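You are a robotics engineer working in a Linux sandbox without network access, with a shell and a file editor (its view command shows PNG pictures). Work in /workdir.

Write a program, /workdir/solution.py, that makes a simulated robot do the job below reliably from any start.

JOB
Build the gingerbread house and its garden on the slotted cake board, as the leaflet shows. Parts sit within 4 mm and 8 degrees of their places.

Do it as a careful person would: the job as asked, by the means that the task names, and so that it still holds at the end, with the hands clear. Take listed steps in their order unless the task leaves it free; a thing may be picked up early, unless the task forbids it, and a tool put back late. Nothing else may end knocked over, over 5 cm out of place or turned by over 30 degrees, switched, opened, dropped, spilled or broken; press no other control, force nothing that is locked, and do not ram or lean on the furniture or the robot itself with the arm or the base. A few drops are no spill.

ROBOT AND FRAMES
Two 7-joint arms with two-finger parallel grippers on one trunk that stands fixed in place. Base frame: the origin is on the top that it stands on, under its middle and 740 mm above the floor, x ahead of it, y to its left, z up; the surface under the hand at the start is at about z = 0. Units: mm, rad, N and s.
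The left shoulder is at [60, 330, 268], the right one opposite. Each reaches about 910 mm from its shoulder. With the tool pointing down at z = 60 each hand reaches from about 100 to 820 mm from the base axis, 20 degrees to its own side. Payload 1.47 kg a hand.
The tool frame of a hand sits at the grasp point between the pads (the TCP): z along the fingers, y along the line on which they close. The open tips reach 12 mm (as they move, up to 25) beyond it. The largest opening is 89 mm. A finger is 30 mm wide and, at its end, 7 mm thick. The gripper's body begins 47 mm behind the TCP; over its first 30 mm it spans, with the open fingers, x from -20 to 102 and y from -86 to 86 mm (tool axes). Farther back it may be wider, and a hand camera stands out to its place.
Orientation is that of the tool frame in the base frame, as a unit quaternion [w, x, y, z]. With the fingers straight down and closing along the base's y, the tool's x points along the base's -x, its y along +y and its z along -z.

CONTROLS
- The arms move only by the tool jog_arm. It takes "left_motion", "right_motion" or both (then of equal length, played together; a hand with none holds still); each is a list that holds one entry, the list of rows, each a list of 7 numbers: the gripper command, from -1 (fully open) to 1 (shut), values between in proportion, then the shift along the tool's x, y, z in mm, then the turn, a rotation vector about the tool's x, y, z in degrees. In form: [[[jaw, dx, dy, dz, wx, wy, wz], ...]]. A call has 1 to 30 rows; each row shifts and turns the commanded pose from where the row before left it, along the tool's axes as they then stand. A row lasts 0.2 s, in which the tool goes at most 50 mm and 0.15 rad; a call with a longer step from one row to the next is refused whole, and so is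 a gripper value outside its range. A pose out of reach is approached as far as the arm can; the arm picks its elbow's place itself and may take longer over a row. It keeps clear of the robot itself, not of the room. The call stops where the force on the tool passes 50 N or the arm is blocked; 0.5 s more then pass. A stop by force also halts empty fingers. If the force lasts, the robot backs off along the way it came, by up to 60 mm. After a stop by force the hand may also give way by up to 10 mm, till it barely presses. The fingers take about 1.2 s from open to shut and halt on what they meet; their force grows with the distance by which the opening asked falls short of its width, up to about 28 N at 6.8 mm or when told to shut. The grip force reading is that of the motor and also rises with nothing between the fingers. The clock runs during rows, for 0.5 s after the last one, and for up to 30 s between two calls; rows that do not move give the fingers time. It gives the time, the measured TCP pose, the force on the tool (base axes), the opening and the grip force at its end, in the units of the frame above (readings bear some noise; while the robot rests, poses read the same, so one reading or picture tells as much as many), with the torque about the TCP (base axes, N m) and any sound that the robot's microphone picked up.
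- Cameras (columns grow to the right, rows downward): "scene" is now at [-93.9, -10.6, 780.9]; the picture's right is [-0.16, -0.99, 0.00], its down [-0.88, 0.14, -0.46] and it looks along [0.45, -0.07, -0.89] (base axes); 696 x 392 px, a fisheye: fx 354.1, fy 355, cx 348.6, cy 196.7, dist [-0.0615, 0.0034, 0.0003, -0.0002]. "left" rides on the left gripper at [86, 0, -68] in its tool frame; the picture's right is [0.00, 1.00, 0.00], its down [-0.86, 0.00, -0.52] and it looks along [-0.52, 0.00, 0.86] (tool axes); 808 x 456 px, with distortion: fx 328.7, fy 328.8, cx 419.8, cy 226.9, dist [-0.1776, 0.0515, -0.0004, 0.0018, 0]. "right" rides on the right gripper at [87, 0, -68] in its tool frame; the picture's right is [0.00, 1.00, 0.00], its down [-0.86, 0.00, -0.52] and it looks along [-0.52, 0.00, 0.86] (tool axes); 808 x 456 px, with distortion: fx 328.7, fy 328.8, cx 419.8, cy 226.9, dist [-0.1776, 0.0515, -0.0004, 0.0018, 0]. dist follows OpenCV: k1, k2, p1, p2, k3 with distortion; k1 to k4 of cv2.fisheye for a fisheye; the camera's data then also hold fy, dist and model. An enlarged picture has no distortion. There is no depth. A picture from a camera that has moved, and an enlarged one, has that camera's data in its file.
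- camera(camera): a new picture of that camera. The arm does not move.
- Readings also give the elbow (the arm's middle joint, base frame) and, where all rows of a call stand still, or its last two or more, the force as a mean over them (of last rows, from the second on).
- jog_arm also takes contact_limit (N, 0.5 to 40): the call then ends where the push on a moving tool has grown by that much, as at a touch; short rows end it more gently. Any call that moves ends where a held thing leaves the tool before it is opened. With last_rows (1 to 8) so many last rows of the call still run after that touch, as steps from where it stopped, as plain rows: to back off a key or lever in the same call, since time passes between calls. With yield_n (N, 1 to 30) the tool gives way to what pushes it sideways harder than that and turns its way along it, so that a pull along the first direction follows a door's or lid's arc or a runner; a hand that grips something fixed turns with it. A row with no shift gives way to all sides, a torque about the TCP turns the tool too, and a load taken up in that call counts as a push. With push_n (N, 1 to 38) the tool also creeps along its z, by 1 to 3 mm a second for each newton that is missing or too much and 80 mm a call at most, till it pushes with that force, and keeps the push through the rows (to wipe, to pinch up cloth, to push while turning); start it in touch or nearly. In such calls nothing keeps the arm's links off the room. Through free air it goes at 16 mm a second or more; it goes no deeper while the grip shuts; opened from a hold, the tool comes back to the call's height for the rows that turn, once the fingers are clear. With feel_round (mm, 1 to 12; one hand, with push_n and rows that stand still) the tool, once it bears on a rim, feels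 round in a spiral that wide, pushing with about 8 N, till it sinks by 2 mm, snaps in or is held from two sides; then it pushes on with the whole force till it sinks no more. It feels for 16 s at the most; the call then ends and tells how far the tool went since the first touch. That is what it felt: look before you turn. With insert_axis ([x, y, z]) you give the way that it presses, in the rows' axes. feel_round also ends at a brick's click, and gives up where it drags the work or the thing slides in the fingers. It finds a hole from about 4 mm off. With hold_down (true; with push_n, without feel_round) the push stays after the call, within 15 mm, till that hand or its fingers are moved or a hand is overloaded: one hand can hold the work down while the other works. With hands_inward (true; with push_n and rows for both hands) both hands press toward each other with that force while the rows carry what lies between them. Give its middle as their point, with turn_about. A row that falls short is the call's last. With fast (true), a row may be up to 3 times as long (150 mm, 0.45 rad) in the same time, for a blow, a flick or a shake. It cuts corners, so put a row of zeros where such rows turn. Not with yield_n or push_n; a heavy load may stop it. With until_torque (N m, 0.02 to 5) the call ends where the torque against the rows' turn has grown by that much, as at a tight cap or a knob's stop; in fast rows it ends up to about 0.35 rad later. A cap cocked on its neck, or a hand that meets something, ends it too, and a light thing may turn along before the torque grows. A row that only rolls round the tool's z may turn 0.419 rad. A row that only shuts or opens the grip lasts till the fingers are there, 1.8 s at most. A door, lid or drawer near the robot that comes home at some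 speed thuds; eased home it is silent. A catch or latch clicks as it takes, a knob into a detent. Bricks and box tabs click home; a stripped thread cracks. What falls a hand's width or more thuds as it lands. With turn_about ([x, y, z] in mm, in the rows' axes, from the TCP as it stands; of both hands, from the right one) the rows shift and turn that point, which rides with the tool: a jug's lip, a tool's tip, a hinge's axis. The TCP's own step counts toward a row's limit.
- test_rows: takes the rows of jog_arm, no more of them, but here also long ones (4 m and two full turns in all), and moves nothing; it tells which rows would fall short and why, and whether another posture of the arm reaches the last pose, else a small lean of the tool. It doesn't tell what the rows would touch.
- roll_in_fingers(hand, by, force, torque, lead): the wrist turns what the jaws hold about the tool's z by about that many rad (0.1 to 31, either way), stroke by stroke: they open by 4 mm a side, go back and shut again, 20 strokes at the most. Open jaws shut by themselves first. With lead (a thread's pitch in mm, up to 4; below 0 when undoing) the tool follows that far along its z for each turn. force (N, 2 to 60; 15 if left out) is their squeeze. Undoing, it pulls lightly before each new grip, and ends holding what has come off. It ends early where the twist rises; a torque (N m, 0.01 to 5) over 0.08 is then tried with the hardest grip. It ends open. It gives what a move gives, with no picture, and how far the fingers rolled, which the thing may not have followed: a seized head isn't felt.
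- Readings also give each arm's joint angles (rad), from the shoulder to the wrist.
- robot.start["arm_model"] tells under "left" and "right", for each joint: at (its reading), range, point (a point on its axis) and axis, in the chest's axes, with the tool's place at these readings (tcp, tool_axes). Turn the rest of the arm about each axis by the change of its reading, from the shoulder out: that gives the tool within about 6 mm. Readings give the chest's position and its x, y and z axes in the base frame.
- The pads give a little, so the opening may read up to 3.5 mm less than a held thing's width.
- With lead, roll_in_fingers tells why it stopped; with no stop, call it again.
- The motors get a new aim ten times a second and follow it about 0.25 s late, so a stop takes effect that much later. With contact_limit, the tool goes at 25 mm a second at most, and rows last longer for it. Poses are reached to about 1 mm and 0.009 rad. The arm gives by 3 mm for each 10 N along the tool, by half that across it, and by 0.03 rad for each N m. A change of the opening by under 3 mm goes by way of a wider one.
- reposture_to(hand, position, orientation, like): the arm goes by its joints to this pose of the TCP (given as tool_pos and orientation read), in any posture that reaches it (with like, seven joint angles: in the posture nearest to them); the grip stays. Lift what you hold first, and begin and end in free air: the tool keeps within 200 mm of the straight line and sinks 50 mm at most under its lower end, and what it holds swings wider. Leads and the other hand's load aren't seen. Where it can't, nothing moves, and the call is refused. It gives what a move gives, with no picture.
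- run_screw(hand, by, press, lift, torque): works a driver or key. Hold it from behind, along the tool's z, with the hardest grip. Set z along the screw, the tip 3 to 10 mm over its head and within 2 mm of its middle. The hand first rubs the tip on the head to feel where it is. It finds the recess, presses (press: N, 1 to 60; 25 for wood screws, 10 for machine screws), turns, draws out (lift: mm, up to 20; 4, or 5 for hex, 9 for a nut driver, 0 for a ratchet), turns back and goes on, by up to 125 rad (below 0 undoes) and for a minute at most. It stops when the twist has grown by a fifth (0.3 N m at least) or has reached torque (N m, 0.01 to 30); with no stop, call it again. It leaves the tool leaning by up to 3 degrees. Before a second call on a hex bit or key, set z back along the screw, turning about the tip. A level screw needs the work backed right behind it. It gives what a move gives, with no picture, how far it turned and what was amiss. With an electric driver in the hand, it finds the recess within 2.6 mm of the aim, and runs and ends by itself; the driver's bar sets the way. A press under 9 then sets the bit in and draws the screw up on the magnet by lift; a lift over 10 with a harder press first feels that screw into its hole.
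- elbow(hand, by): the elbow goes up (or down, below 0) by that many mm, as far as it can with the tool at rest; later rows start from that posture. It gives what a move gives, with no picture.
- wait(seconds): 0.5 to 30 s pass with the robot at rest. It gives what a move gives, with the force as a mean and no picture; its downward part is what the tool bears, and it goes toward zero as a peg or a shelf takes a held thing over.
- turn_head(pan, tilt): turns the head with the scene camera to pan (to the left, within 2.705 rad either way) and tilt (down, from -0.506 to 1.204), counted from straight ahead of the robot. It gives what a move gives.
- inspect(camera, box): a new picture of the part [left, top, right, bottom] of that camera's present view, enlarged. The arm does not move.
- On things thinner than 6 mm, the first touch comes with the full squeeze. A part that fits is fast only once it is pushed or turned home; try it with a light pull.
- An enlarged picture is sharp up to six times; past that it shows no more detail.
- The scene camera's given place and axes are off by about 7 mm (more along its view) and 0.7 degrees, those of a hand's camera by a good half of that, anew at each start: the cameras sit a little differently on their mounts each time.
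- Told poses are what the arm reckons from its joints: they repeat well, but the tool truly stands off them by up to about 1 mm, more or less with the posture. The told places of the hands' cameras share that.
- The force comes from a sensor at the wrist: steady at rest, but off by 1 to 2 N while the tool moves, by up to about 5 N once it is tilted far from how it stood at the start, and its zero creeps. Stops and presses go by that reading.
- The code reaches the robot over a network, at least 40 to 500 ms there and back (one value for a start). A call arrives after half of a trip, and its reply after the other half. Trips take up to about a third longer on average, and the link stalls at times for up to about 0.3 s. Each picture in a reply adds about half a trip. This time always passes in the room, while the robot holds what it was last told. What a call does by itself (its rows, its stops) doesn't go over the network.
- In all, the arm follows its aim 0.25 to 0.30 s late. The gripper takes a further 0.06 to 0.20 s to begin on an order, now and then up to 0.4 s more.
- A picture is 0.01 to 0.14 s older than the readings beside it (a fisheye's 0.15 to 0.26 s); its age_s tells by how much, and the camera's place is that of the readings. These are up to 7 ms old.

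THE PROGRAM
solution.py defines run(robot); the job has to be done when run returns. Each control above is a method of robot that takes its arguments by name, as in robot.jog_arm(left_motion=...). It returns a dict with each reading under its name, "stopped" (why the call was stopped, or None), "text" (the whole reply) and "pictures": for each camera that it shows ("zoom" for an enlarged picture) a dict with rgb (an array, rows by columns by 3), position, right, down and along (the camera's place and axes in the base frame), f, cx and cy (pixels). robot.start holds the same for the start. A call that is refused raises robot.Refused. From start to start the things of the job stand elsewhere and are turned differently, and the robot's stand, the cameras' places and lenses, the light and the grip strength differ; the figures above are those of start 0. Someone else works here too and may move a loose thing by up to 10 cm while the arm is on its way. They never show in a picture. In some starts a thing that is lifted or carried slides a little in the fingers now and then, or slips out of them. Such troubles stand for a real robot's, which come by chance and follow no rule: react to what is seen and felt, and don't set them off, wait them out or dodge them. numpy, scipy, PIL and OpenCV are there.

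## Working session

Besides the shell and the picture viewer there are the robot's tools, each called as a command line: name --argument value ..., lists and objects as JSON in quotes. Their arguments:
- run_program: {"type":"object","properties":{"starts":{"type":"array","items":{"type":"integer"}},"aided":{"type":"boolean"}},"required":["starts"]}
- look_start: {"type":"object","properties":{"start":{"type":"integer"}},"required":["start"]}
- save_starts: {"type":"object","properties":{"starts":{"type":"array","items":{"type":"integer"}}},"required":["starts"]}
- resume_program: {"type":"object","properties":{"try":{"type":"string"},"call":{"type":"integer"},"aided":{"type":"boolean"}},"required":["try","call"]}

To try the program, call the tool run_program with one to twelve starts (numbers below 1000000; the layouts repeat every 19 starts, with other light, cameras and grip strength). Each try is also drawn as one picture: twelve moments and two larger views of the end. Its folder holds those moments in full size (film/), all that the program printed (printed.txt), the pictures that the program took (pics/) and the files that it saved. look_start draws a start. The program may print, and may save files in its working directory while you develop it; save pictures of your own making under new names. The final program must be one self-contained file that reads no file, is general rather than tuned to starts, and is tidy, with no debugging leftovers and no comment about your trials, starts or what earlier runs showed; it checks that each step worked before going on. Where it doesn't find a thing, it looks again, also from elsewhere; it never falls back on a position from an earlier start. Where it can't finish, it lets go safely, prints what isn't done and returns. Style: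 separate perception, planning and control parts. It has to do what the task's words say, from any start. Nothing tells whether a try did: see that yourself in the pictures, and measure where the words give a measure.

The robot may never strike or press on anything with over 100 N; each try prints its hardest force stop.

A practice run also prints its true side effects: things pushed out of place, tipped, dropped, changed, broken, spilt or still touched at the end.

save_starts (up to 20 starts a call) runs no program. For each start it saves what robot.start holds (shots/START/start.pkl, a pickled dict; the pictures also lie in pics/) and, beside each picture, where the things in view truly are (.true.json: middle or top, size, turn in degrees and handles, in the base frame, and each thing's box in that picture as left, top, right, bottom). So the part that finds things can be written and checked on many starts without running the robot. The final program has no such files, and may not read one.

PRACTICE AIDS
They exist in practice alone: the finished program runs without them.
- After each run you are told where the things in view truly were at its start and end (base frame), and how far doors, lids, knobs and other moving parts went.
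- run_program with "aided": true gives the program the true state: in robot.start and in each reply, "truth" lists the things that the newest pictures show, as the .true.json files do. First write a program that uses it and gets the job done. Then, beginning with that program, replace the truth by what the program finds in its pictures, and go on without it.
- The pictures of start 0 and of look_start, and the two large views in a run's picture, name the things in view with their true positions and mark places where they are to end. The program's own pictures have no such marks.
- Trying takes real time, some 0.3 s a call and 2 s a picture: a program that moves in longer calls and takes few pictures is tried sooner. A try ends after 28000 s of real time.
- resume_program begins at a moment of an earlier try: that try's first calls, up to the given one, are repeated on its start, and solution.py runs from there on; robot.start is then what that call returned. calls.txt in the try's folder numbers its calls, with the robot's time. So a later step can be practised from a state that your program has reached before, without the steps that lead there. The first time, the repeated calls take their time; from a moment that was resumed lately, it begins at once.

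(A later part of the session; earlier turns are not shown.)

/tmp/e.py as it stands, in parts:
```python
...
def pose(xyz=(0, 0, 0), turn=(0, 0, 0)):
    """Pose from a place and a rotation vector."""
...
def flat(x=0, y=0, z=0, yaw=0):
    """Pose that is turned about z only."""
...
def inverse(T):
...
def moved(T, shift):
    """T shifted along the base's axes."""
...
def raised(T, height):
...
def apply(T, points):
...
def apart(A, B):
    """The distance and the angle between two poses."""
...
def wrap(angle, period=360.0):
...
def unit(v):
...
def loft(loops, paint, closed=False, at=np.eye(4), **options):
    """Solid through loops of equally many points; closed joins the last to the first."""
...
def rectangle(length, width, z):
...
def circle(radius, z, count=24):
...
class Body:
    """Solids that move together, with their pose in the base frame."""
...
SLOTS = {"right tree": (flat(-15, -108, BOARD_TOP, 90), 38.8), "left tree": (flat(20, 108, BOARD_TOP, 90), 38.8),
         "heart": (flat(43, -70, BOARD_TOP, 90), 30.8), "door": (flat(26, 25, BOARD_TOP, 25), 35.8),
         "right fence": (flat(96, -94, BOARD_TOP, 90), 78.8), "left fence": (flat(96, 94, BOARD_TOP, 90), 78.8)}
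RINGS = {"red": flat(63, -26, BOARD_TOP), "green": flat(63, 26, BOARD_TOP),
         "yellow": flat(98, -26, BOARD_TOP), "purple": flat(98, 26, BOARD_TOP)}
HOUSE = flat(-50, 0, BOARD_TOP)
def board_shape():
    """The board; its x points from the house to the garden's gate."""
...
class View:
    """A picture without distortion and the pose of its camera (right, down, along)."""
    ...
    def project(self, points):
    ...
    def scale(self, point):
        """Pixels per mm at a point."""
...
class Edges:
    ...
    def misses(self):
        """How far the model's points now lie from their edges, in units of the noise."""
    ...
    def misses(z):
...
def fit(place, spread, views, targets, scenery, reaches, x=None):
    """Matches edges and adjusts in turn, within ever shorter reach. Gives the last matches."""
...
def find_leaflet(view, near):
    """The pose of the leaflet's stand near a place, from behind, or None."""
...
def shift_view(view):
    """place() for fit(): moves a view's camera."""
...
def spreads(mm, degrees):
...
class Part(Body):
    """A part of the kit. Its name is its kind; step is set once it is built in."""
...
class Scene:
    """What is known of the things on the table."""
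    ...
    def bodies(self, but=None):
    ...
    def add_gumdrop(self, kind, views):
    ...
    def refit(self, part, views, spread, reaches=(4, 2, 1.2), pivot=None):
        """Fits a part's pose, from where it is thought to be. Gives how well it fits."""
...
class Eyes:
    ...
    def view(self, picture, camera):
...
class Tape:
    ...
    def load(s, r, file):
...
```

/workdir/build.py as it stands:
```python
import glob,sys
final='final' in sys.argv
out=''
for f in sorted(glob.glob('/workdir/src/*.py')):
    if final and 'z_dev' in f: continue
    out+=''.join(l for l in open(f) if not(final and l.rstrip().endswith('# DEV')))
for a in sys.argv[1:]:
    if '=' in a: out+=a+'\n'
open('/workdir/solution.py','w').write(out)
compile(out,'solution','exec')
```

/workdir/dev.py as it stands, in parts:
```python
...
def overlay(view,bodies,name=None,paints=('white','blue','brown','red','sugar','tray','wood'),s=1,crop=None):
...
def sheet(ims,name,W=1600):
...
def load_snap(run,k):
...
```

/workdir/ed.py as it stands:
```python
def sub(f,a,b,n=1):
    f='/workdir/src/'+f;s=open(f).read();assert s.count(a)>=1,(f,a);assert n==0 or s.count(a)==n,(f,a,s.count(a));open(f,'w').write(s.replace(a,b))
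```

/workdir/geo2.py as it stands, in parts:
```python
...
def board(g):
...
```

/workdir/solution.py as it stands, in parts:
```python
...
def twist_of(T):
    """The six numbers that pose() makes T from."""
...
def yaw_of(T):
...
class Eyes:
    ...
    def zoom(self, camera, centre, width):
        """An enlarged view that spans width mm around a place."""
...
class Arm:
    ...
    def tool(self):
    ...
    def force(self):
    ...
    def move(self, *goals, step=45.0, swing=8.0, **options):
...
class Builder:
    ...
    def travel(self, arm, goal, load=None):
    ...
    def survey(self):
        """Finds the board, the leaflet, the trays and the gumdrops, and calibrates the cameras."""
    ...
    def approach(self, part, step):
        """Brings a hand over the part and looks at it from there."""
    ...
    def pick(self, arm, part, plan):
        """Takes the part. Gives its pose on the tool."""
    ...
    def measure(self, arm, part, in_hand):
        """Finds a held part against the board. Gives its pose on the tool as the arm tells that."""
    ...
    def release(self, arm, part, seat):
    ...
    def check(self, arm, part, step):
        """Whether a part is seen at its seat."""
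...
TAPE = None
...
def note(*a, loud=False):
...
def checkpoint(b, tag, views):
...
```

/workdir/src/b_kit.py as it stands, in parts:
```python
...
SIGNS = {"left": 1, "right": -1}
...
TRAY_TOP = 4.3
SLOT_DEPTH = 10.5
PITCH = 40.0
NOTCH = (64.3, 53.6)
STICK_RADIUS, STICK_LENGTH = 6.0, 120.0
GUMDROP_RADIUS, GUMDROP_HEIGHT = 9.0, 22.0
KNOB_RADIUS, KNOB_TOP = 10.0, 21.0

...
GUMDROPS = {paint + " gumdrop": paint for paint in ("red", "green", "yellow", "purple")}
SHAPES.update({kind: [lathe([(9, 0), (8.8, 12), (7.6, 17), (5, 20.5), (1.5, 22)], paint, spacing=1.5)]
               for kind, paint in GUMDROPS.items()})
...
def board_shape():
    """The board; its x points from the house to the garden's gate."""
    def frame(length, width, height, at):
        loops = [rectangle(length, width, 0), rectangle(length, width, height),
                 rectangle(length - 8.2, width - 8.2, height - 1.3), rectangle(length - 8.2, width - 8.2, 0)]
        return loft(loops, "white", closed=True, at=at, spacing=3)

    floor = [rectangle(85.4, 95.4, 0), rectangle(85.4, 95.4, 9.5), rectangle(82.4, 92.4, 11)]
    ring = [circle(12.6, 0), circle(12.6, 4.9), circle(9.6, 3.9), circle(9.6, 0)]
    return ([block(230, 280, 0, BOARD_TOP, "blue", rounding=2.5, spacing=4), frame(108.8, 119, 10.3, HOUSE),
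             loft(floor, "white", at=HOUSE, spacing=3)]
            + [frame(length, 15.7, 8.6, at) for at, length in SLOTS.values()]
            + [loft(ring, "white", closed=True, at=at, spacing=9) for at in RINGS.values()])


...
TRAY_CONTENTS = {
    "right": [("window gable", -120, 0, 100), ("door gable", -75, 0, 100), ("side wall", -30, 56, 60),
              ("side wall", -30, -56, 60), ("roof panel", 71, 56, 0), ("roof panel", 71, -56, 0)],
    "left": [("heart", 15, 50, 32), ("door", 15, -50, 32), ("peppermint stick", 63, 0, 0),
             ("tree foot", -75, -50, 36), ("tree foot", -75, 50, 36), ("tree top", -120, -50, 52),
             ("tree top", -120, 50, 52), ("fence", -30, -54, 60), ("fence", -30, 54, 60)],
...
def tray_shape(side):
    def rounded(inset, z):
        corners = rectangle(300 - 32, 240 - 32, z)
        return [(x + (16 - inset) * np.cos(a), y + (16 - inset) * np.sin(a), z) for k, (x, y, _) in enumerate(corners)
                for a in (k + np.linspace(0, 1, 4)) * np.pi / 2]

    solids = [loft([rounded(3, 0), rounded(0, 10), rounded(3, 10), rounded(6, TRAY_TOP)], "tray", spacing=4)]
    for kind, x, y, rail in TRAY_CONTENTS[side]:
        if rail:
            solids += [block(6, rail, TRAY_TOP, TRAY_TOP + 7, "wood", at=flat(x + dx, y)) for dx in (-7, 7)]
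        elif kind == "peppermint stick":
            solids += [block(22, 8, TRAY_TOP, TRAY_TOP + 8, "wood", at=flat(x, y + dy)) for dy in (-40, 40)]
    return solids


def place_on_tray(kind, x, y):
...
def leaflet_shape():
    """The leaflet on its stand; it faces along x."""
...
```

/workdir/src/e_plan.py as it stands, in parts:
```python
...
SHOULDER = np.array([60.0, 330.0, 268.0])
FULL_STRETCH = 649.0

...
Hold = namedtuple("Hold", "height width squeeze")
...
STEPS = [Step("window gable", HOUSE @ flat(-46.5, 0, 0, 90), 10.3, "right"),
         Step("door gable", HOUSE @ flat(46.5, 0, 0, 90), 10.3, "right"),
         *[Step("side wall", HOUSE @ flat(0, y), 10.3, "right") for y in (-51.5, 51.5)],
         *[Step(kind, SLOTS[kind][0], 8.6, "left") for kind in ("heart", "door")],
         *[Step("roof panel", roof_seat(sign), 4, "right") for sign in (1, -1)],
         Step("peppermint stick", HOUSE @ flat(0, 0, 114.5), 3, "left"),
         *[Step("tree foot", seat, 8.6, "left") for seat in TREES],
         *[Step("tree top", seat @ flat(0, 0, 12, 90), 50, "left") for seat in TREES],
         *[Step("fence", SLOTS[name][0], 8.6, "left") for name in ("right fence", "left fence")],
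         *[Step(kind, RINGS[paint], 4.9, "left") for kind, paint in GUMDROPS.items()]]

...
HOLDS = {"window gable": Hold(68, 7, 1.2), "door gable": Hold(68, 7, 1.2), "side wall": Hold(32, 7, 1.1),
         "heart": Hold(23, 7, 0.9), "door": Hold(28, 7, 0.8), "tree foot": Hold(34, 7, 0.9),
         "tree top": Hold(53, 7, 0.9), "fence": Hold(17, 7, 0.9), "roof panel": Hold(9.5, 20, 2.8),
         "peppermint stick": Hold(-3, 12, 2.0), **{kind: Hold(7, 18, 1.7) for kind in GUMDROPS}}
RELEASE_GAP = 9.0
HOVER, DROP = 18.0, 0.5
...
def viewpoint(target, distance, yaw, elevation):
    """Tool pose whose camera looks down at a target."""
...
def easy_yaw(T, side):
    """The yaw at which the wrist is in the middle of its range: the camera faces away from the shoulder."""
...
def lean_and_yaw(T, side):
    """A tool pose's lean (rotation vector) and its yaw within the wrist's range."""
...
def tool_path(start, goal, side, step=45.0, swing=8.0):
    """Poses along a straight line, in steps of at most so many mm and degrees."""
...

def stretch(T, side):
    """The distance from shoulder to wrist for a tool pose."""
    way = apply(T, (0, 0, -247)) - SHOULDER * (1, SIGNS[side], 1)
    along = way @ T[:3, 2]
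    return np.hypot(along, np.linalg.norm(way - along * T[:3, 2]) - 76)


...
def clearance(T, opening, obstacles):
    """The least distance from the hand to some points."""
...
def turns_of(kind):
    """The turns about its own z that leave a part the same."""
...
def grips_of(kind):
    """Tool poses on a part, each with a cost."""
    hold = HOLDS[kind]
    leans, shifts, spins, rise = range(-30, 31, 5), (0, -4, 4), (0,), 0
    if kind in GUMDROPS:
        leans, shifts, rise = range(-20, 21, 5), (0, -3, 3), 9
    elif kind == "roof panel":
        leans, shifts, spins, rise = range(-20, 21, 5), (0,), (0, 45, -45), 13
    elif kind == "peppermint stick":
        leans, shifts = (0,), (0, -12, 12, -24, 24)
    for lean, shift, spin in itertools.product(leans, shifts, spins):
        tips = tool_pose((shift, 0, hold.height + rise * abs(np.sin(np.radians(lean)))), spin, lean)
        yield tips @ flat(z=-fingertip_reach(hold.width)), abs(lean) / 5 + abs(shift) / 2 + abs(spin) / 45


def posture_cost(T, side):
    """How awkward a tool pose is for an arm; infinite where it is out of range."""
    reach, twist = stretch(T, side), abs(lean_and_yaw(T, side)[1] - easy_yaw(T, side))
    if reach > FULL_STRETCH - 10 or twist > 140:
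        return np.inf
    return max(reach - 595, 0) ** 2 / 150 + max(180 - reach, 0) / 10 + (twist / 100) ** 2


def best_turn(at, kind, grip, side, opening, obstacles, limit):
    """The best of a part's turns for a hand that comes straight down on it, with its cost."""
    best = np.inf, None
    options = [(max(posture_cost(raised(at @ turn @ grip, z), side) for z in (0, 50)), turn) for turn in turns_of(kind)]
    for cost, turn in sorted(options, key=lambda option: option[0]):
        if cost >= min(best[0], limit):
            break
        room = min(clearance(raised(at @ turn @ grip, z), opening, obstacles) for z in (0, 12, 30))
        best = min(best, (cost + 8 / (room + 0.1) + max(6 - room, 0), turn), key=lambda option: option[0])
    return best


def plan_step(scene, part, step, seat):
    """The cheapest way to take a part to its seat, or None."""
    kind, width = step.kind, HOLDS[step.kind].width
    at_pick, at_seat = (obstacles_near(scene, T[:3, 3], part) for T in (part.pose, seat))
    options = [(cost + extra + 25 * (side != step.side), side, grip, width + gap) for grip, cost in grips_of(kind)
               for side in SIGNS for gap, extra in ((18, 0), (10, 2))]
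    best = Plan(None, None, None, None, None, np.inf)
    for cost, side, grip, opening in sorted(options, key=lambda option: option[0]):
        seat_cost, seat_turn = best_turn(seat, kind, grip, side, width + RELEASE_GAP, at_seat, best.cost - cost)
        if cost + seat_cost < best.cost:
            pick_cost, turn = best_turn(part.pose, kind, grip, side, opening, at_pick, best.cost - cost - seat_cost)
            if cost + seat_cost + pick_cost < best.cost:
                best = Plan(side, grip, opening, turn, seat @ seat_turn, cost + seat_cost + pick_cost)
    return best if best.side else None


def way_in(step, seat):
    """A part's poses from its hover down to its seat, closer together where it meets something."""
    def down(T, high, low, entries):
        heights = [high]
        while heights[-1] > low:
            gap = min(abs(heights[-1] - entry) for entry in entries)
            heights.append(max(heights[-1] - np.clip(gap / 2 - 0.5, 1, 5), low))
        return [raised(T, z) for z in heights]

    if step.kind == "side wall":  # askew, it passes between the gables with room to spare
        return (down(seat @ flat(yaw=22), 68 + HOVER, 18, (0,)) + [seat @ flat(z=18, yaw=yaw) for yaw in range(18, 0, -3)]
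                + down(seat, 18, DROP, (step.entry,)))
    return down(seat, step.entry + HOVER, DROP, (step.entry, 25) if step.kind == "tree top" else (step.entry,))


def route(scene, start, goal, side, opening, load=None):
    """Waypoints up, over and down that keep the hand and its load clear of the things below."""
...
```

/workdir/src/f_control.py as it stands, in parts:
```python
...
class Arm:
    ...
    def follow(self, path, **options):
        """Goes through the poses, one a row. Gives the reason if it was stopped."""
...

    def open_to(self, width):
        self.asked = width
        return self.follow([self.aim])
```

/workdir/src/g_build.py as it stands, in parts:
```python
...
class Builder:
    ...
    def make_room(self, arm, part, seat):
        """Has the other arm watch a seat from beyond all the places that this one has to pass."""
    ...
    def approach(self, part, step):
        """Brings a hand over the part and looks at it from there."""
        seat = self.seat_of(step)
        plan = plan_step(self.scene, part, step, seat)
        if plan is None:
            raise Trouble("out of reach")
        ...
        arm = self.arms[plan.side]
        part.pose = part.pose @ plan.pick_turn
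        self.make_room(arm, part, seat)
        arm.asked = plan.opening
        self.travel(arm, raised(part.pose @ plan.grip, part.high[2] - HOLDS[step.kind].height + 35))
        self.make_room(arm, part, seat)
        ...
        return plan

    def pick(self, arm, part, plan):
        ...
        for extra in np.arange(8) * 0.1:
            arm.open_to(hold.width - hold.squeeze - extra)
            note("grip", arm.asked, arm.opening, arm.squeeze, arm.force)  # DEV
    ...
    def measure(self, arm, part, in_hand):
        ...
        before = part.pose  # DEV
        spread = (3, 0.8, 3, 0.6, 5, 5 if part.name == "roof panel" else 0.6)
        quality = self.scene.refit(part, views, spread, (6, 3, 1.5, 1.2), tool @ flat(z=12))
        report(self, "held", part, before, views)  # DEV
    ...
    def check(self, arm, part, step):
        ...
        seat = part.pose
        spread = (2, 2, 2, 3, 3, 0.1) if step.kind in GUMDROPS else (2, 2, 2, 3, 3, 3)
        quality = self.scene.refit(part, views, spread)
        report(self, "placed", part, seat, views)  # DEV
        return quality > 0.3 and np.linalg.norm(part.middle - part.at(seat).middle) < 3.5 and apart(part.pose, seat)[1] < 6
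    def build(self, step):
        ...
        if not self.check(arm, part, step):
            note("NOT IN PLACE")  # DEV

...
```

View /workdir/v/s.png

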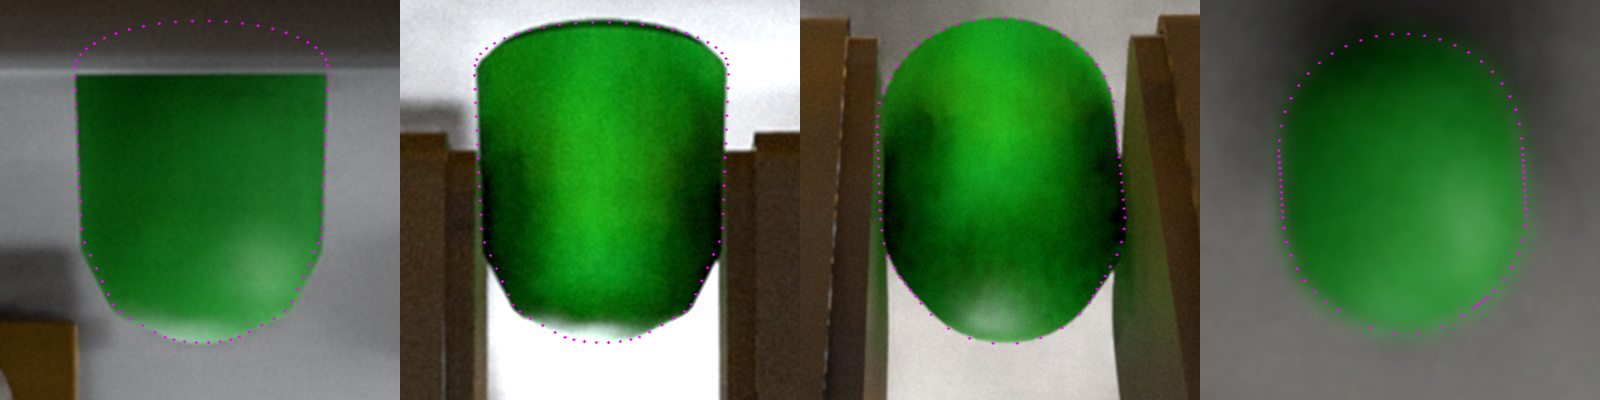

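```bash
cd /workdir && python3 - <<'E'
from ed import sub
sub('b_kit.py','[(9, 0), (8.8, 12), (7.6, 17), (5, 20.5), (1.5, 22)]','[(9, 0), (8.5, 13), (6.3, 17.5), (3.3, 19.4), (0.5, 20)]')
sub('b_kit.py','''STICK_RADIUS, STICK_LENGTH = 6.0, 120.0
GUMDROP_RADIUS, GUMDROP_HEIGHT = 9.0, 22.0
''','')
sub('b_kit.py','SLOT_DEPTH = 10.5\n','')
sub('b_kit.py','rounded(0, 10), rounded(3, 10)','rounded(0, 12), rounded(3, 12)')
sub('b_kit.py','TRAY_TOP + 7, "wood"','TRAY_TOP + 10, "wood"')
sub('e_plan.py','''def stretch(T, side):
    """The distance from shoulder to wrist for a tool pose."""
    way = apply(T, (0, 0, -247)) - SHOULDER * (1, SIGNS[side], 1)
    along = way @ T[:3, 2]
    return np.hypot(along, np.linalg.norm(way - along * T[:3, 2]) - 76)
''','''def wrist_of(T, side):
    """The way from the shoulder to the wrist for a tool pose."""
    way = apply(T, (0, 0, -247)) - SHOULDER * (1, SIGNS[side], 1)
    return way - 76 * unit(way - (way @ T[:3, 2]) * T[:3, 2])


def stretch(T, side):
    return np.linalg.norm(wrist_of(T, side))


def leaflet_room(T, side, leaflet):
    """The gap between the arm, with its elbow up, and the leaflet's upper edge."""
    wrist = wrist_of(T, side)
    reach, ahead = np.linalg.norm(wrist), unit(wrist)
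    up = unit((0, 0, 1) - ahead[2] * ahead)
    bend = np.arccos(np.clip((UPPER_ARM ** 2 + reach ** 2 - FOREARM ** 2) / (2 * UPPER_ARM * reach), -1, 1))
    arm_end, elbow = (UPPER_ARM * (np.cos(angle) * ahead + np.sin(angle) * up) for angle in (bend + 0.178, bend))
    line = np.vstack([np.linspace(0, arm_end, 10), np.linspace(elbow, wrist, 10)]) + SHOULDER * (1, SIGNS[side], 1)
    local = apply(inverse(leaflet.pose), line)
    return np.linalg.norm(local - np.clip(local, (-35, -212, 0), (-35, 212, leaflet.high[2])), axis=1).min() - 58
''')
sub('e_plan.py','FULL_STRETCH = 649.0','UPPER_ARM, FOREARM = 297.7, 351.2')
sub('e_plan.py','''def posture_cost(T, side):
    """How awkward a tool pose is for an arm; infinite where it is out of range."""
    reach, twist = stretch(T, side), abs(lean_and_yaw(T, side)[1] - easy_yaw(T, side))
    if reach > FULL_STRETCH - 10 or twist > 140:
        return np.inf
    return max(reach - 595, 0) ** 2 / 150 + max(180 - reach, 0) / 10 + (twist / 100) ** 2


def best_turn(at, kind, grip, side, opening, obstacles, limit):
    """The best of a part's turns for a hand that comes straight down on it, with its cost."""
    best = np.inf, None
    options = [(max(posture_cost(raised(at @ turn @ grip, z), side) for z in (0, 50)), turn) for turn in turns_of(kind)]
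    for cost, turn in sorted(options, key=lambda option: option[0]):
        if cost >= min(best[0], limit):
            break
        room = min(clearance(raised(at @ turn @ grip, z), opening, obstacles) for z in (0, 12, 30))
        best = min(best, (cost + 8 / (room + 0.1) + max(6 - room, 0), turn), key=lambda option: option[0])
    return best
''','''def posture_cost(T, side):
    """How awkward a tool pose is for an arm; infinite where it is out of range."""
    reach, twist = stretch(raised(T, 50), side), abs(lean_and_yaw(T, side)[1] - easy_yaw(T, side))
    if reach > UPPER_ARM + FOREARM - 10 or twist > 140:
        return np.inf
    return max(reach - 595, 0) ** 2 / 150 + max(180 - reach, 0) / 10 + (twist / 100) ** 2


def best_turn(scene, at, kind, grip, side, opening, obstacles, limit):
    """The best of a part's turns for a hand that comes straight down on it, with its cost."""
    best = np.inf, None
    options = [(posture_cost(at @ turn @ grip, side), turn) for turn in turns_of(kind)]
    for cost, turn in sorted(options, key=lambda option: option[0]):
        if cost >= min(best[0], limit):
            break
        T = at @ turn @ grip
        room = min(clearance(T, HOLDS[kind].width, obstacles),
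                   *(clearance(raised(T, z), opening, obstacles) for z in (0, 12, 30)))
        cost += 8 / (room + 0.1) + max(6 - room, 0) + max(25 - leaflet_room(T, side, scene.leaflet), 0) ** 2 / 15
        best = min(best, (cost, turn), key=lambda option: option[0])
    return best
''')
sub('e_plan.py','seat_cost, seat_turn = best_turn(seat, kind, grip, side, width + RELEASE_GAP, at_seat, best.cost - cost)','seat_cost, seat_turn = best_turn(scene, seat, kind, grip, side, width + RELEASE_GAP, at_seat, best.cost - cost)')
sub('e_plan.py','''            pick_cost, turn = best_turn(part.pose, kind, grip, side, opening, at_pick, best.cost - cost - seat_cost)
''','''            pick_cost, turn = best_turn(scene, part.pose, kind, grip, side, opening, at_pick,
                                        best.cost - cost - seat_cost)
''')
sub('e_plan.py','Hold(7, 18, 1.7) for kind','Hold(5, 17.5, 2.7) for kind')
sub('e_plan.py','''    leans, shifts, spins, rise = range(-30, 31, 5), (0, -4, 4), (0,), 0
    if kind in GUMDROPS:
''','''    leans, shifts, spins, rise = range(-30, 31, 5), (0, -4, 4), (0,), 0
    if kind == "fence":
        shifts, rise = (0, -7, 7), 10
    elif kind in GUMDROPS:
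''')
E
cat > t2.py <<'E'
from dev import *
import time
def scene_of(s):
    d=pickle.load(open(f'shots/{s}/start.pkl','rb'))
    T={t['name']:t for c in ['scene','left','right'] for t in json.load(open(f'shots/{s}/pics/000_{c}.true.json'))['things']}
    sc=Scene();b=T['slotted cake board'];sc.board.pose=flat(*b['centre'][:2],0,b['yaw']-90)
    v=View(d['pictures']['scene'],'scene');L=find_leaflet(v,sc.board.pose[:3,3]-(270,0,0))
    sc.leaflet=Body(leaflet_shape(),L if L is not None else moved(sc.board.pose,(-290,30,0)))
    for side,n,(x,y) in(('left','door',(15,-50)),('right','door gable',(-75,0))):
        t=T['gingerbread '+n];P=flat(*t['centre'][:2],0,wrap(t['yaw']-90,180))@flat(-x,-y);sc.trays[side]=Body(tray_shape(side),P)
        sc.parts+=[Part(k,P@place_on_tray(k,x,y)) for k,x,y,_ in TRAY_CONTENTS[side]]
    for k in GUMDROPS: sc.add_gumdrop(k,[v])
    return sc
if __name__=='__main__':
  for s in range(19):
    sc=scene_of(s);o=f'{s} ';t0=time.time()
    for st in STEPS:
        seat=sc.board.pose@st.seat;w=[p for p in sc.parts if p.name==st.kind and p.step is None]
        if not w: o+=' -';continue
        p=min(w,key=lambda p:apart(p.pose,seat)[0]);pl=plan_step(sc,p,st,seat)
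        if pl is None: o+=f' {st.kind}:NONE';continue
        A=p.pose@pl.pick_turn@pl.grip;B=pl.seat@pl.grip;y0=lean_and_yaw(A,pl.side)[1];y1=lean_and_yaw(B,pl.side)[1]
        lean=np.degrees(np.arccos(-pl.grip[2,2].round(6)))
        p.pose=raised(p.pose@pl.pick_turn,12);W=route(sc,raised(A,12),way_in(st,pl.seat)[0]@pl.grip,pl.side,20,p)
        P=[T for a,b in zip(W,W[1:]) for T in tool_path(a,b,pl.side)]+[A,B]
        r=max(stretch(T,pl.side) for T in P);lr=min(leaflet_room(T,pl.side,sc.leaflet) for T in P)
        if pl.cost>16 or pl.side!=st.side or r>632 or lr<15: o+=f' |{st.kind[:6]} {pl.side[0]} l{lean:.0f} c{pl.cost:.0f} r{r:.0f} L{lr:.0f}'
        p.pose=pl.seat;p.step=st
    print(o,f'{time.time()-t0:.0f}s')
E
timeout 550 python3 t2.py
```

```text
0  |pepper l l0 c76 r438 L54 14s
1  |pepper l l0 c76 r510 L122 - - |purple r l5 c31 r587 L69 9s
2  |pepper l l0 c76 r471 L100 - 10s
3  |pepper l l0 c77 r501 L79 14s
4  |pepper l l0 c76 r457 L67 - 10s
5  |pepper l l0 c76 r518 L135 - 8s
6  |pepper l l0 c76 r450 L79 |red gu l l20 c17 r612 L24 17s
7  |pepper l l0 c76 r524 L122 - - 7s
8  |pepper l l0 c76 r543 L142 10s
9  |pepper l l0 c76 r477 L77 |purple l l0 c20 r567 L43 16s
10  |pepper l l0 c76 r535 L130 10s
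11  |pepper l l0 c76 r488 L92 - 10s
12  |pepper l l0 c76 r488 L51 16s
13  |pepper l l0 c76 r447 L73 |yellow l l20 c16 r495 L57 19s
14  |pepper l l0 c76 r542 L103 - 8s
15  |pepper l l0 c76 r457 L43 15s
16  |pepper l l0 c76 r463 L64 15s
17  |pepper l l0 c76 r483 L126 14s
18  |pepper l l0 c76 r503 L116 |red gu l l20 c18 r611 L36 12s
```

```bash
cd /workdir && python3 - <<'E'
from ed import sub
sub('e_plan.py','''        room = min(clearance(T, HOLDS[kind].width, obstacles),
                   *(clearance(raised(T, z), opening, obstacles) for z in (0, 12, 30)))
''','''        room = min(clearance(raised(T, 1.5), HOLDS[kind].width, obstacles),
                   *(clearance(raised(T, z), opening, obstacles) for z in (0, 12, 30)))
''')
E
python3 build.py && cat >> solution.py <<'E'
def _run(robot):
    b=Builder(robot);b.survey();L,R=b.arms['left'],b.arms['right'];sc=b.scene
    kind='red gumdrop';p=[p for p in sc.parts if p.name==kind][0];step=[s for s in STEPS if s.kind==kind][0]
    for n,off in enumerate([(0,0),(1,0),(-1,0),(0,1),(1.6,0),(-1.6,0),(0,-1.6),(2.3,0),(-2.3,0),(0,2.3)]):
        if n==0: plan=b.approach(p,step)
        else:
            p.pose=flat(*apply(p.pose,(0,0,6))[:2],12,yaw_of(plan.seat))
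        ih=b.pick(L,p,plan)
        if n==0:
            b.travel(L,way_in(step,plan.seat)[0]@inverse(ih),p)
            b.travel(R,viewpoint(plan.seat[:3,3],330,-270,28))
        else: L.move(way_in(step,plan.seat)[0]@inverse(ih))
        ih=b.measure(L,p,ih)
        seat=plan.seat@flat(*off)
        goal=raised(seat,7)@inverse(ih);L.move(goal,step=4)
        for k in range(4):
            e=(L.tool[:3,3]-goal[:3,3])*(1,1,0)
            if np.linalg.norm(e)<0.35: break
            L.move(moved(L.aim,-e))
        o=f"off {off} k{k} "
        if n==0: checkpoint(b,'ring '+kind,[b.eyes.zoom('right',seat[:3,3],110),b.eyes.zoom('left',seat[:3,3],80)])
        for z in range(4):
            L.move(raised(L.aim,-1.5));rel=(inverse(plan.seat)@L.tool@ih)[:3,3];o+=f" {rel.round(1).tolist()}F{L.force[2]:.1f}"
        b.release(L,p,plan.seat);b.check(L,p,step)
        t=[x for x in list(TAPE.truth.values())[-1] if x['name']==kind]
        note(o,'est',twist_of(inverse(plan.seat)@p.pose).round(1),t and (t[0]['centre'],t[0]['tilt']),loud=True)
E
```

```text
(no output)
```

run_program --starts '[0]' --aided true

```text
start 0: the program ran to its end; ended at 237 s after 223 calls; force stops 0; side effects: none; picture: runs/018_start0/film.png
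truly, at the start (base frame, mm): slotted cake board middle [496.0, 48.0, 12.0], turned 93.0 degrees; gingerbread door gable middle [435.0, -235.0, 56.0], turned 90.0 degrees; gingerbread window gable middle [390.0, -235.0, 56.0], turned 90.0 degrees; gingerbread side wall middle [480.0, -291.0, 34.0], turned 90.0 degrees; gingerbread roof panel middle [581.0, -291.0, 15.0], turned 90.0 degrees; gingerbread tree foot middle [435.0, 305.0, 35.0], turned 90.0 degrees; gingerbread tree top middle [390.0, 305.0, 43.0], turned 90.0 degrees; gingerbread fence middle [480.0, 301.0, 23.0], turned 90.0 degrees; gingerbread side wall middle [480.0, -179.0, 34.0], turned 90.0 degrees; gingerbread roof panel middle [581.0, -179.0, 15.0], turned 90.0 degrees; gingerbread tree foot middle [435.0, 405.0, 35.0], turned 90.0 degrees; gingerbread tree top middle [390.0, 405.0, 43.0], turned 90.0 degrees; gingerbread fence middle [480.0, 409.0, 23.0], turned 90.0 degrees; gingerbread door middle [525.0, 305.0, 28.0], turned 90.0 degrees; gingerbread heart middle [525.0, 405.0, 27.0], turned 90.0 degrees; peppermint stick middle [573.0, 355.0, 17.0], turned 0.0 degrees
truly, at the end (base frame, mm): slotted cake board middle [496.0, 48.0, 12.0], turned 93.0 degrees; gingerbread door gable middle [435.0, -235.0, 56.0], turned 90.0 degrees; gingerbread window gable middle [390.0, -235.0, 56.0], turned 90.0 degrees; gingerbread side wall middle [480.0, -291.0, 34.0], turned 90.0 degrees; gingerbread roof panel middle [581.0, -291.0, 15.0], turned 90.0 degrees; gingerbread tree foot middle [435.0, 305.0, 35.0], turned 90.0 degrees; gingerbread tree top middle [390.0, 305.0, 43.0], turned 90.0 degrees; gingerbread fence middle [480.0, 301.0, 23.0], turned 90.0 degrees; gingerbread side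 wall middle [480.0, -179.0, 34.0], turned 90.0 degrees; gingerbread roof panel middle [581.0, -179.0, 15.0], turned 90.0 degrees; gingerbread tree foot middle [435.0, 405.0, 35.0], turned 90.0 degrees; gingerbread tree top middle [390.0, 405.0, 43.0], turned 90.0 degrees; gingerbread fence middle [480.0, 409.0, 23.0], turned 90.0 degrees; gingerbread door middle [525.0, 305.0, 28.0], turned 90.0 degrees; gingerbread heart middle [525.0, 405.0, 27.0], turned 90.0 degrees; peppermint stick middle [573.0, 355.0, 17.0], turned 0.0 degrees
off (0, 0) k3  [-0.3, -0.6, 4.8]F0.1 [-0.3, -0.6, 3.5]F0.1 [0.1, -0.4, 1.8]F0.2 [-0.3, -0.1, 1.7]F1.8 est [-0.3 -0.3  0.3 -0.1 -0.4  0. ] []
off (1, 0) k1  [0.9, 0.1, 6.1]F0.2 [0.9, 0.3, 4.4]F1.2 [0.5, -0.0, 2.4]F0.6 [0.4, 0.2, 1.4]F1.1 est [ 0.6 -0.3  0.3 -0.5 -0.5  0. ] []
off (-1, 0) k0  [-0.7, 0.2, 5.7]F0.4 [-0.8, 0.2, 3.7]F0.5 [-0.9, 0.3, 3.5]F2.3 [-0.7, 0.3, 2.8]F3.3 est [ 0.5  0.2  0.3 -0.5 -0.   0. ] []
off (0, 1) k3  [0.1, 1.5, 5.7]F0.7 [-0.3, 1.4, 3.5]F0.3 [-0.4, 1.7, 2.7]F0.5 [-0.6, 1.6, 1.0]F1.0 est [-0.1  0.8  0.3  0.8 -0.1  0. ] []
off (1.6, 0) k0  [1.4, 0.2, 5.8]F0.4 [1.2, 0.3, 4.7]F0.3 [0.4, 0.2, 3.7]F0.9 [1.5, -0.0, 1.7]F0.7 est [ 0.5 -0.3  0.3 -0.2  0.1  0. ] []
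off (-1.6, 0) k0  [-2.1, 0.1, 5.9]F0.5 [-2.0, 0.0, 4.7]F0.6 [-1.9, 0.1, 4.4]F3.8 [-1.1, 0.2, 2.7]F3.8 est [-0.2  0.4  1.9  1.3  5.8  0. ] []
off (0, -1.6) k1  [-0.4, -1.1, 6.0]F0.4 [-0.7, -0.8, 5.6]F2.7 [-0.7, -0.6, 4.1]F3.1 [-0.8, -0.6, 4.1]F6.6 est [-0.5 -0.4  0.3  0.1 -0.2  0. ] []
off (2.3, 0) k3  [2.3, -0.0, 5.2]F0.9 [1.4, -0.1, 4.2]F2.8 [1.2, -0.1, 3.8]F3.7 [0.7, 0.2, 2.9]F3.8 est [-0.4  0.1  0.3  0.  -0.6  0. ] []
off (-2.3, 0) k3  [-2.5, -0.2, 5.3]F0.1 [-2.3, 0.1, 5.0]F2.3 [-2.3, 0.2, 4.7]F4.3 [-1.8, 0.2, 2.3]F4.9 est [-0.2  0.4  1.8  1.3  5.7  0. ] []
off (0, 2.3) k0  [-0.3, 2.2, 5.8]F0.3 [-0.3, 2.2, 4.5]F0.2 [-0.7, 1.3, 3.8]F2.8 [-0.1, 1.3, 1.0]F2.2 est [ 0.   0.7  0.3  0.5  0.4 -0. ] []
```

```bash
cd /workdir && grep "^held\|^placed\|SLID\|^grip\|^plan" runs/018_start0/log.txt | cut -c1-120 | head -40; python3 - <<'E'
from dev import *
d=pickle.load(open('runs/018_start0/tape.pkl','rb'))['snaps']
print([(k,s['tag'][:6]) for k,s in enumerate(d)])
ims=[]
sc,vs,tag=load_snap('018_start0',3)
for v in vs: ims.append(overlay(v,sc.bodies(),s=800/v.size[0]))
for k in (14,20):
    sc,vs,tag=load_snap('018_start0',k);p=[p for p in sc.parts if p.name=='red gumdrop'][0]
    for v in vs:
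        u=v.project(p.middle);r=20*v.scale(p.middle);s=130/r
        ims.append(overlay(v,sc.bodies(),s=s,crop=(u[0]-r,u[1]-r,u[0]+r,u[1]+r)))
sheet(ims,'s',1610)
E
```

```text
plan left grip [-0.    0.   29.59  0.   -0.    0.  ] open 35.50 cost 5.47
grip 14.80 16.80 4.90 [-0.1  0.2  0.4]
held#2 [-0.68  0.21  0.68  0.01 -1.97 -0.  ] agree [(0.72, 18), (0.5, 6), (0.0, 0)] 
placed#4 [-0.29 -0.26  0.3  -0.1  -0.44  0.  ] agree [(0.97, 32), (0.94, 32), (0.8, 35)] 
grip 14.80 16.80 5.50 [0.3 0.5 1.7]
held#5 [-0.99  0.24  1.15  0.   -0.9   0.  ] agree [(0.61, 18), (0.67, 8), (0.0, 0)] 
placed#6 [ 0.57 -0.35  0.3  -0.5  -0.51  0.  ] agree [(0.97, 33), (0.97, 33), (0.83, 36)] 
grip 14.80 16.80 5.90 [-0.2  0.1  0.5]
held#7 [-0.73  0.15  0.63  0.02 -1.43  0.  ] agree [(0.67, 18), (0.67, 8), (0.0, 0)] 
placed#8 [ 0.5   0.18  0.26 -0.46 -0.03  0.  ] agree [(0.94, 32), (0.97, 32), (0.86, 35)] 
grip 14.80 16.80 6.00 [-0.1 -0.1  0.2]
held#9 [-1.    0.44  1.11  0.05 -1.15  0.  ] agree [(0.61, 18), (0.58, 7), (0.0, 0)] 
placed#10 [-0.09  0.82  0.28  0.83 -0.1   0.  ] agree [(1.0, 33), (1.0, 32), (0.83, 35)] 
grip 14.80 16.80 6.20 [ 0.1 -0.1  0.4]
held#11 [-1.17  0.69  0.69  0.07 -1.33  0.01] agree [(0.58, 19), (0.67, 8), (0.0, 0)] 
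placed#12 [ 0.51 -0.28  0.3  -0.21  0.13  0.  ] agree [(0.97, 33), (1.0, 32), (0.83, 35)] 
grip 14.80 16.80 5.80 [ 1.6 -0.1  2.1]
held#13 [0.05 0.26 0.64 0.04 0.02 0.  ] agree [(0.63, 19), (0.67, 8), (0.0, 0)] 
placed#14 [-0.24  0.42  1.92  1.31  5.79  0.  ] agree [(0.93, 46), (0.89, 36), (0.86, 37)] 
grip 14.80 16.80 6.90 [ 0.  -0.9  1.6]
held#15 [-0.33  0.63  3.74  0.08  1.89  0.  ] agree [(0.61, 18), (0.58, 7), (0.0, 0)] 
placed#16 [-0.51 -0.37  0.3   0.08 -0.16  0.  ] agree [(0.88, 32), (1.0, 32), (0.89, 36)] 
grip 14.80 16.80 6.00 [ 0.6 -0.2  2.9]
held#17 [ 0.5   0.16  0.47 -0.   -1.71  0.  ] agree [(0.63, 19), (0.67, 8), (0.0, 0)] 
placed#18 [-0.38  0.14  0.27  0.04 -0.61  0.  ] agree [(0.91, 32), (0.97, 32), (0.86, 35)] 
grip 14.80 16.40 6.50 [0.8 0.4 2.6]
held#19 [ 0.32  0.5   0.94  0.04 -1.11  0.  ] agree [(0.59, 17), (0.5, 6), (0.0, 0)] 
placed#20 [-0.24  0.45  1.84  1.34  5.65  0.  ] agree [(0.89, 46), (0.97, 35), (0.84, 37)] 
grip 14.80 16.80 5.90 [-0.4  0.3  2.3]
held#21 [-1.35  0.27  0.81  0.03 -0.7   0.  ] agree [(0.61, 18), (0.67, 8), (0.0, 0)] 
placed#22 [ 0.    0.7   0.28  0.49  0.35 -0.  ] agree [(0.97, 34), (1.0, 32), (0.81, 36)] 
[(0, 'survey'), (1, 'pre re'), (2, 'held r'), (3, 'ring r'), (4, 'placed'), (5, 'held r'), (6, 'placed'), (7, 'held r'), (8, 'placed'), (9, 'held r'), (10, 'placed'), (11, 'held r'), (12, 'placed'), (13, 'held r'), (14, 'placed'), (15, 'held r'), (16, 'placed'), (17, 'held r'), (18, 'placed'), (19, 'held r'), (20, 'placed'), (21, 'held r'), (22, 'placed')]
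```

View /workdir/v/s.png

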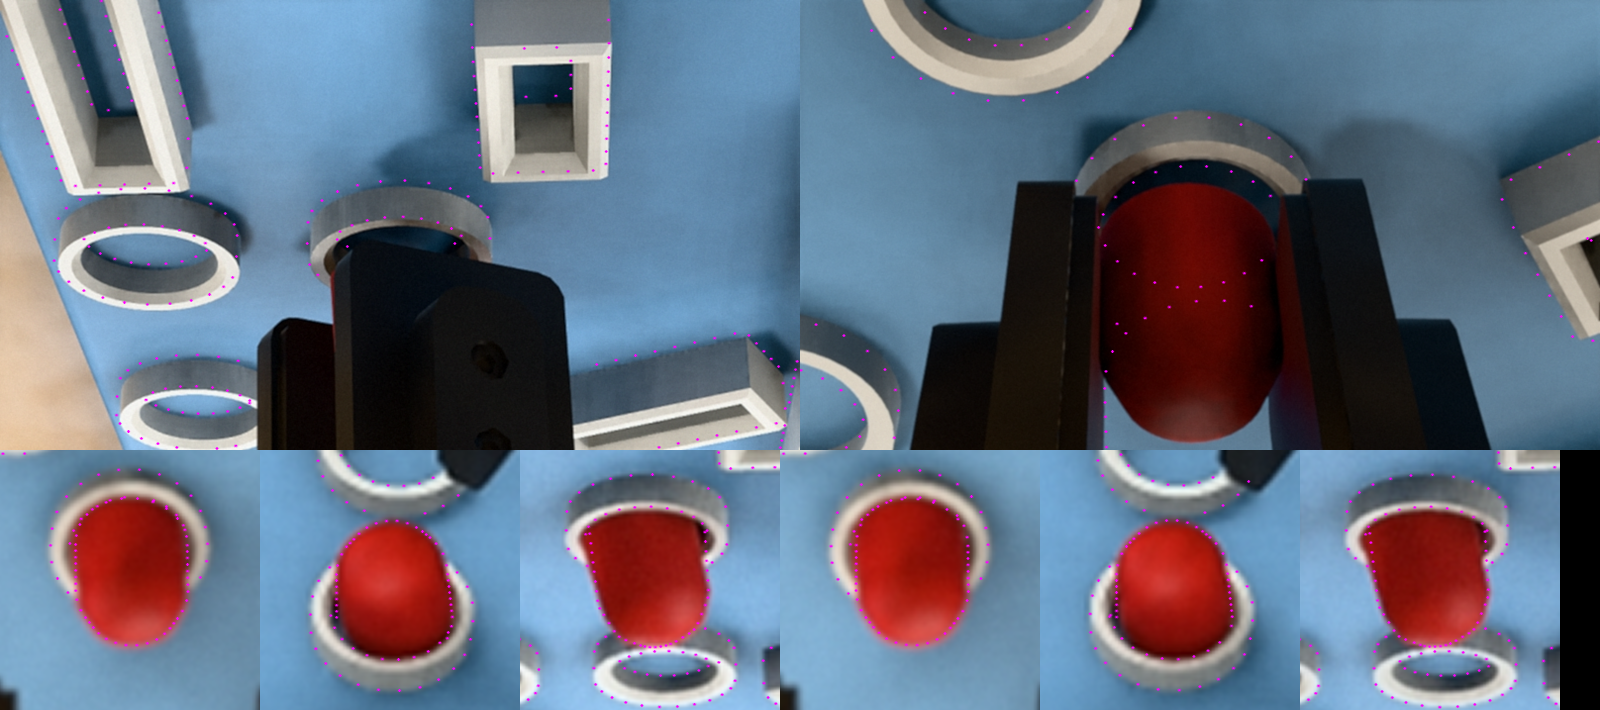

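```bash
cd /workdir && cat > geo11.py <<'E'
from dev import *
from scipy.optimize import least_squares
def shape(x):
    RO,RH,RI,Rh,SW,SH,SI,Sh,SL,FH,Fh,FI,FW,FL=x
    def frame(length,width,height,wall,low,at,top=1.2):
        return loft([rectangle(length,width,0),rectangle(length,width,height),rectangle(length-2*top,width-2*top,height),rectangle(length-2*wall,width-2*wall,low),rectangle(length-2*wall,width-2*wall,0)],'white',closed=True,at=at,spacing=3.01)
    ring=[circle(RO,0),circle(RO,RH),circle(RO-1,RH),circle(RI,Rh),circle(RI,0)]
    b=board_shape()
    return [b[0],frame(FL,FW,FH,FI,Fh,HOUSE),b[2]]+[frame(l+SL,SW,SH,SI,Sh,at) for at,l in SLOTS.values()]+[loft(ring,'white',closed=True,at=at,spacing=9) for at in RINGS.values()]
x=np.array([12.6,5.5,9.7,3.9,15.7,8.6,4.1,7.3,0,10.3,9,4.1,119,108.8])
V=[]
for run,k,idx in(('018_start0',3,(0,1)),('018_start0',4,(0,2)),('018_start0',12,(0,2)),('018_start0',0,(8,9,10,11,12)),('015_start12',0,(9,10,11,12)),('015_start5',0,(9,10,11,12))):
    sc,vs,_=load_snap(run,k);V+=[(sc,vs[i]) for i in idx if i<len(vs)]
def local(solids,P):
    # express points as barycentric-free offsets: nearest vertex pair on an edge
    out=[]
    allv=np.vstack([s.vertices for s in solids]);E=[];o=0
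    for s in solids:
        E+=[(o+a,o+b) for f in s.faces for a,b in zip(f,f[1:]+f[:1]) if a<b];o+=len(s.vertices)
    E=np.array(E);A,B=allv[E[:,0]],allv[E[:,1]]
    for p in P:
        t=np.clip(((p-A)*(B-A)).sum(1)/((B-A)**2).sum(1),0,1);j=np.linalg.norm(A+t[:,None]*(B-A)-p,axis=1).argmin();out.append((*E[j],t[j]))
    return np.array(out)
for it in range(2):
    S=shape(x);M=[]
    for sc,v in V:
        sc.board.solids=S;e=fit(shift_view(v),spreads(1,.15),[v],[sc.board],sc.bodies(),(2,1.2))[0];M.append((e,local(S,e.points),v.pose.copy()))
    def res(z):
        allv=np.vstack([s.vertices for s in shape(z[:14])]);out=[]
        for n,(e,L,T) in enumerate(M):
            e.points=allv[L[:,0].astype(int)]*(1-L[:,2:])+allv[L[:,1].astype(int)]*L[:,2:];t=z[14+6*n:20+6*n];e.view.pose=T@pose(t[:3],t[3:]);out+=[e.misses(),t/np.array(spreads(.5,.1))]
        return np.concatenate(out+[(z[:14]-x)])
    r=least_squares(res,np.r_[x,np.zeros(6*len(M))],loss='cauchy',max_nfev=6,diff_step=None);print(np.median(np.abs(res(np.r_[x,np.zeros(6*len(M))]))),np.median(np.abs(res(r.x))),r.x[:14]);x=r.x[:14]
E
timeout 570 python3 geo11.py; python3 - <<'E'
from dev import *
for k in (12,14,16,20):
    sc,vs,tag=load_snap('018_start0',k);p=[p for p in sc.parts if p.name=='red gumdrop'][0];seat=sc.board.pose@RINGS['red']
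    for use in ((0,1,2),(0,2),(0,)):
        p.pose=seat;q=sc.refit(p,[vs[i] for i in use],(2,2,1.5,12,12,.1),(4,2,1.2,1.2),seat@flat(z=10));print(k,use,twist_of(inverse(seat)@p.pose),round(q,2),end=' | ')
    print()
E
```

```text
0.3613471913692998 0.3078385644544753 [ 12.53   5.31   9.63   4.1   15.58   8.91   4.01   7.71  -0.03  10.43   8.87   4.04 118.78 108.5 ]
0.3187892268829673 0.3021001147410176 [ 12.54   5.32   9.63   4.17  15.57   8.94   4.     7.75  -0.04  10.44   8.85   4.04 118.76 108.49]
12 (0, 1, 2) [-0.22  0.62  0.3   0.77 -0.57  0.  ] 0.92 | 12 (0, 2) [-0.14  1.    0.17  2.73 -1.47 -0.  ] 0.9 | 12 (0,) [ 0.37  0.15  0.58 -0.93 -2.26  0.  ] 1.0 | 
14 (0, 1, 2) [  1.52  -1.28   2.32  -9.24 -13.23  -0.  ] 0.96 | 14 (0, 2) [  1.56  -0.86   2.21  -6.86 -13.62   0.  ] 0.94 | 14 (0,) [  0.9   -0.04   1.43  -3.27 -11.75   0.  ] 0.9 | 
16 (0, 1, 2) [0.52 0.24 0.3  0.89 0.72 0.  ] 0.92 | 16 (0, 2) [ 0.63  0.22  0.19  0.81 -0.21  0.  ] 0.87 | 16 (0,) [ 1.05 -0.32  0.3  -1.5  -1.36  0.  ] 0.88 | 
20 (0, 1, 2) [  1.4   -1.18   2.26  -8.58 -12.48  -0.  ] 0.92 | 20 (0, 2) [  1.46  -0.76   2.13  -5.83 -13.03   0.  ] 0.95 | 20 (0,) [  1.     0.02   1.47  -2.31 -11.92  -0.  ] 0.88 | 
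```

```bash
cd /workdir && python3 - <<'E'
from ed import sub
sub('b_kit.py','''        loops = [rectangle(length, width, 0), rectangle(length, width, height),
                 rectangle(length - 8.2, width - 8.2, height - 1.3), rectangle(length - 8.2, width - 8.2, 0)]
''','''        loops = [rectangle(length - 2 * inset, width - 2 * inset, z)
                 for inset, z in ((0, 0), (0, height), (1.2, height), (4, height - 1.4), (4, 0))]
''')
sub('b_kit.py','ring = [circle(12.6, 0), circle(12.6, 4.9), circle(9.6, 3.9), circle(9.6, 0)]','ring = [circle(radius, z) for radius, z in ((12.55, 0), (12.55, 5.3), (11.5, 5.3), (9.63, 4.15), (9.63, 0))]')
sub('b_kit.py','frame(108.8, 119, 10.3, HOUSE)','frame(108.5, 118.8, 10.4, HOUSE)')
sub('b_kit.py','frame(length, 15.7, 8.6, at)','frame(length, 15.6, 9, at)')
sub('e_plan.py','''SLOTS[kind][0], 8.6,''','''SLOTS[kind][0], 9,''')
sub('e_plan.py','''seat, 8.6,''','''seat, 9,''')
sub('e_plan.py','''SLOTS[name][0], 8.6,''','''SLOTS[name][0], 9,''')
sub('e_plan.py','''RINGS[paint], 4.9,''','''RINGS[paint], 5.3,''')
sub('e_plan.py','''    return down(seat, step.entry + HOVER, DROP, (step.entry, 25) if step.kind == "tree top" else (step.entry,))''','''    if step.kind in GUMDROPS:  # the fingers stay over the ring
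        return down(seat, step.entry + HOVER / 2, 1.8, (step.entry,))
    return down(seat, step.entry + HOVER, DROP, (step.entry, 25) if step.kind == "tree top" else (step.entry,))''')
sub('f_control.py','''    def open_to(self, width):
        self.asked = width
        return self.follow([self.aim])''','''    def lift_elbow(self):
        """The elbow creeps sideways and down as the arm works."""
        if abs(self.readings[self.side + "_joint angles"][2]) > 0.4:
            before = self.readings[self.side + "_joint angles"], self.readings[self.side + "_elbow"], self.tool  # DEV
            self.readings.update(self.robot.elbow(hand=self.side, by=150))
            note("elbow", before[:2], self.readings[self.side + "_joint angles"], self.readings[self.side + "_elbow"], apart(before[2], self.tool), self.readings["stopped"])  # DEV

    def open_to(self, width):
        self.asked = width
        self.follow([self.aim])

    def close_to(self, width):
        self.open_to(width)
        self.readings.update(self.robot.wait(seconds=0.5))''')
sub('g_build.py','''            arm.open_to(hold.width - hold.squeeze - extra)''','''            arm.close_to(hold.width - hold.squeeze - extra)''')
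sub('g_build.py','''        self.make_room(arm, part, seat)
        spread =''','''        arm.lift_elbow()
        self.make_room(arm, part, seat)
        spread =''')
sub('g_build.py','''        spread = (3, 0.8, 3, 0.6, 5, 5 if part.name == "roof panel" else 0.6)
''','''        spread = (3, 0.8, 0.4 if part.name in GUMDROPS else 3, 0.6, 5, 5 if part.name == "roof panel" else 0.6)
''')
sub('g_build.py','''        spread = (2, 2, 2, 3, 3, 0.1) if step.kind in GUMDROPS else (2, 2, 2, 3, 3, 3)
        quality = self.scene.refit(part, views, spread)
''','''        spread = (2, 2, 1.5, 12, 12, 0.1) if step.kind in GUMDROPS else (2, 2, 2, 3, 3, 3)
        quality = self.scene.refit(part, views, spread, (4, 2, 1.2, 1.2), seat @ flat(z=10))
''')
sub('g_build.py','note("NOT IN PLACE")','note("NOT IN PLACE", step.kind, loud=True)')
E
python3 build.py
```

```text
(no output)
```

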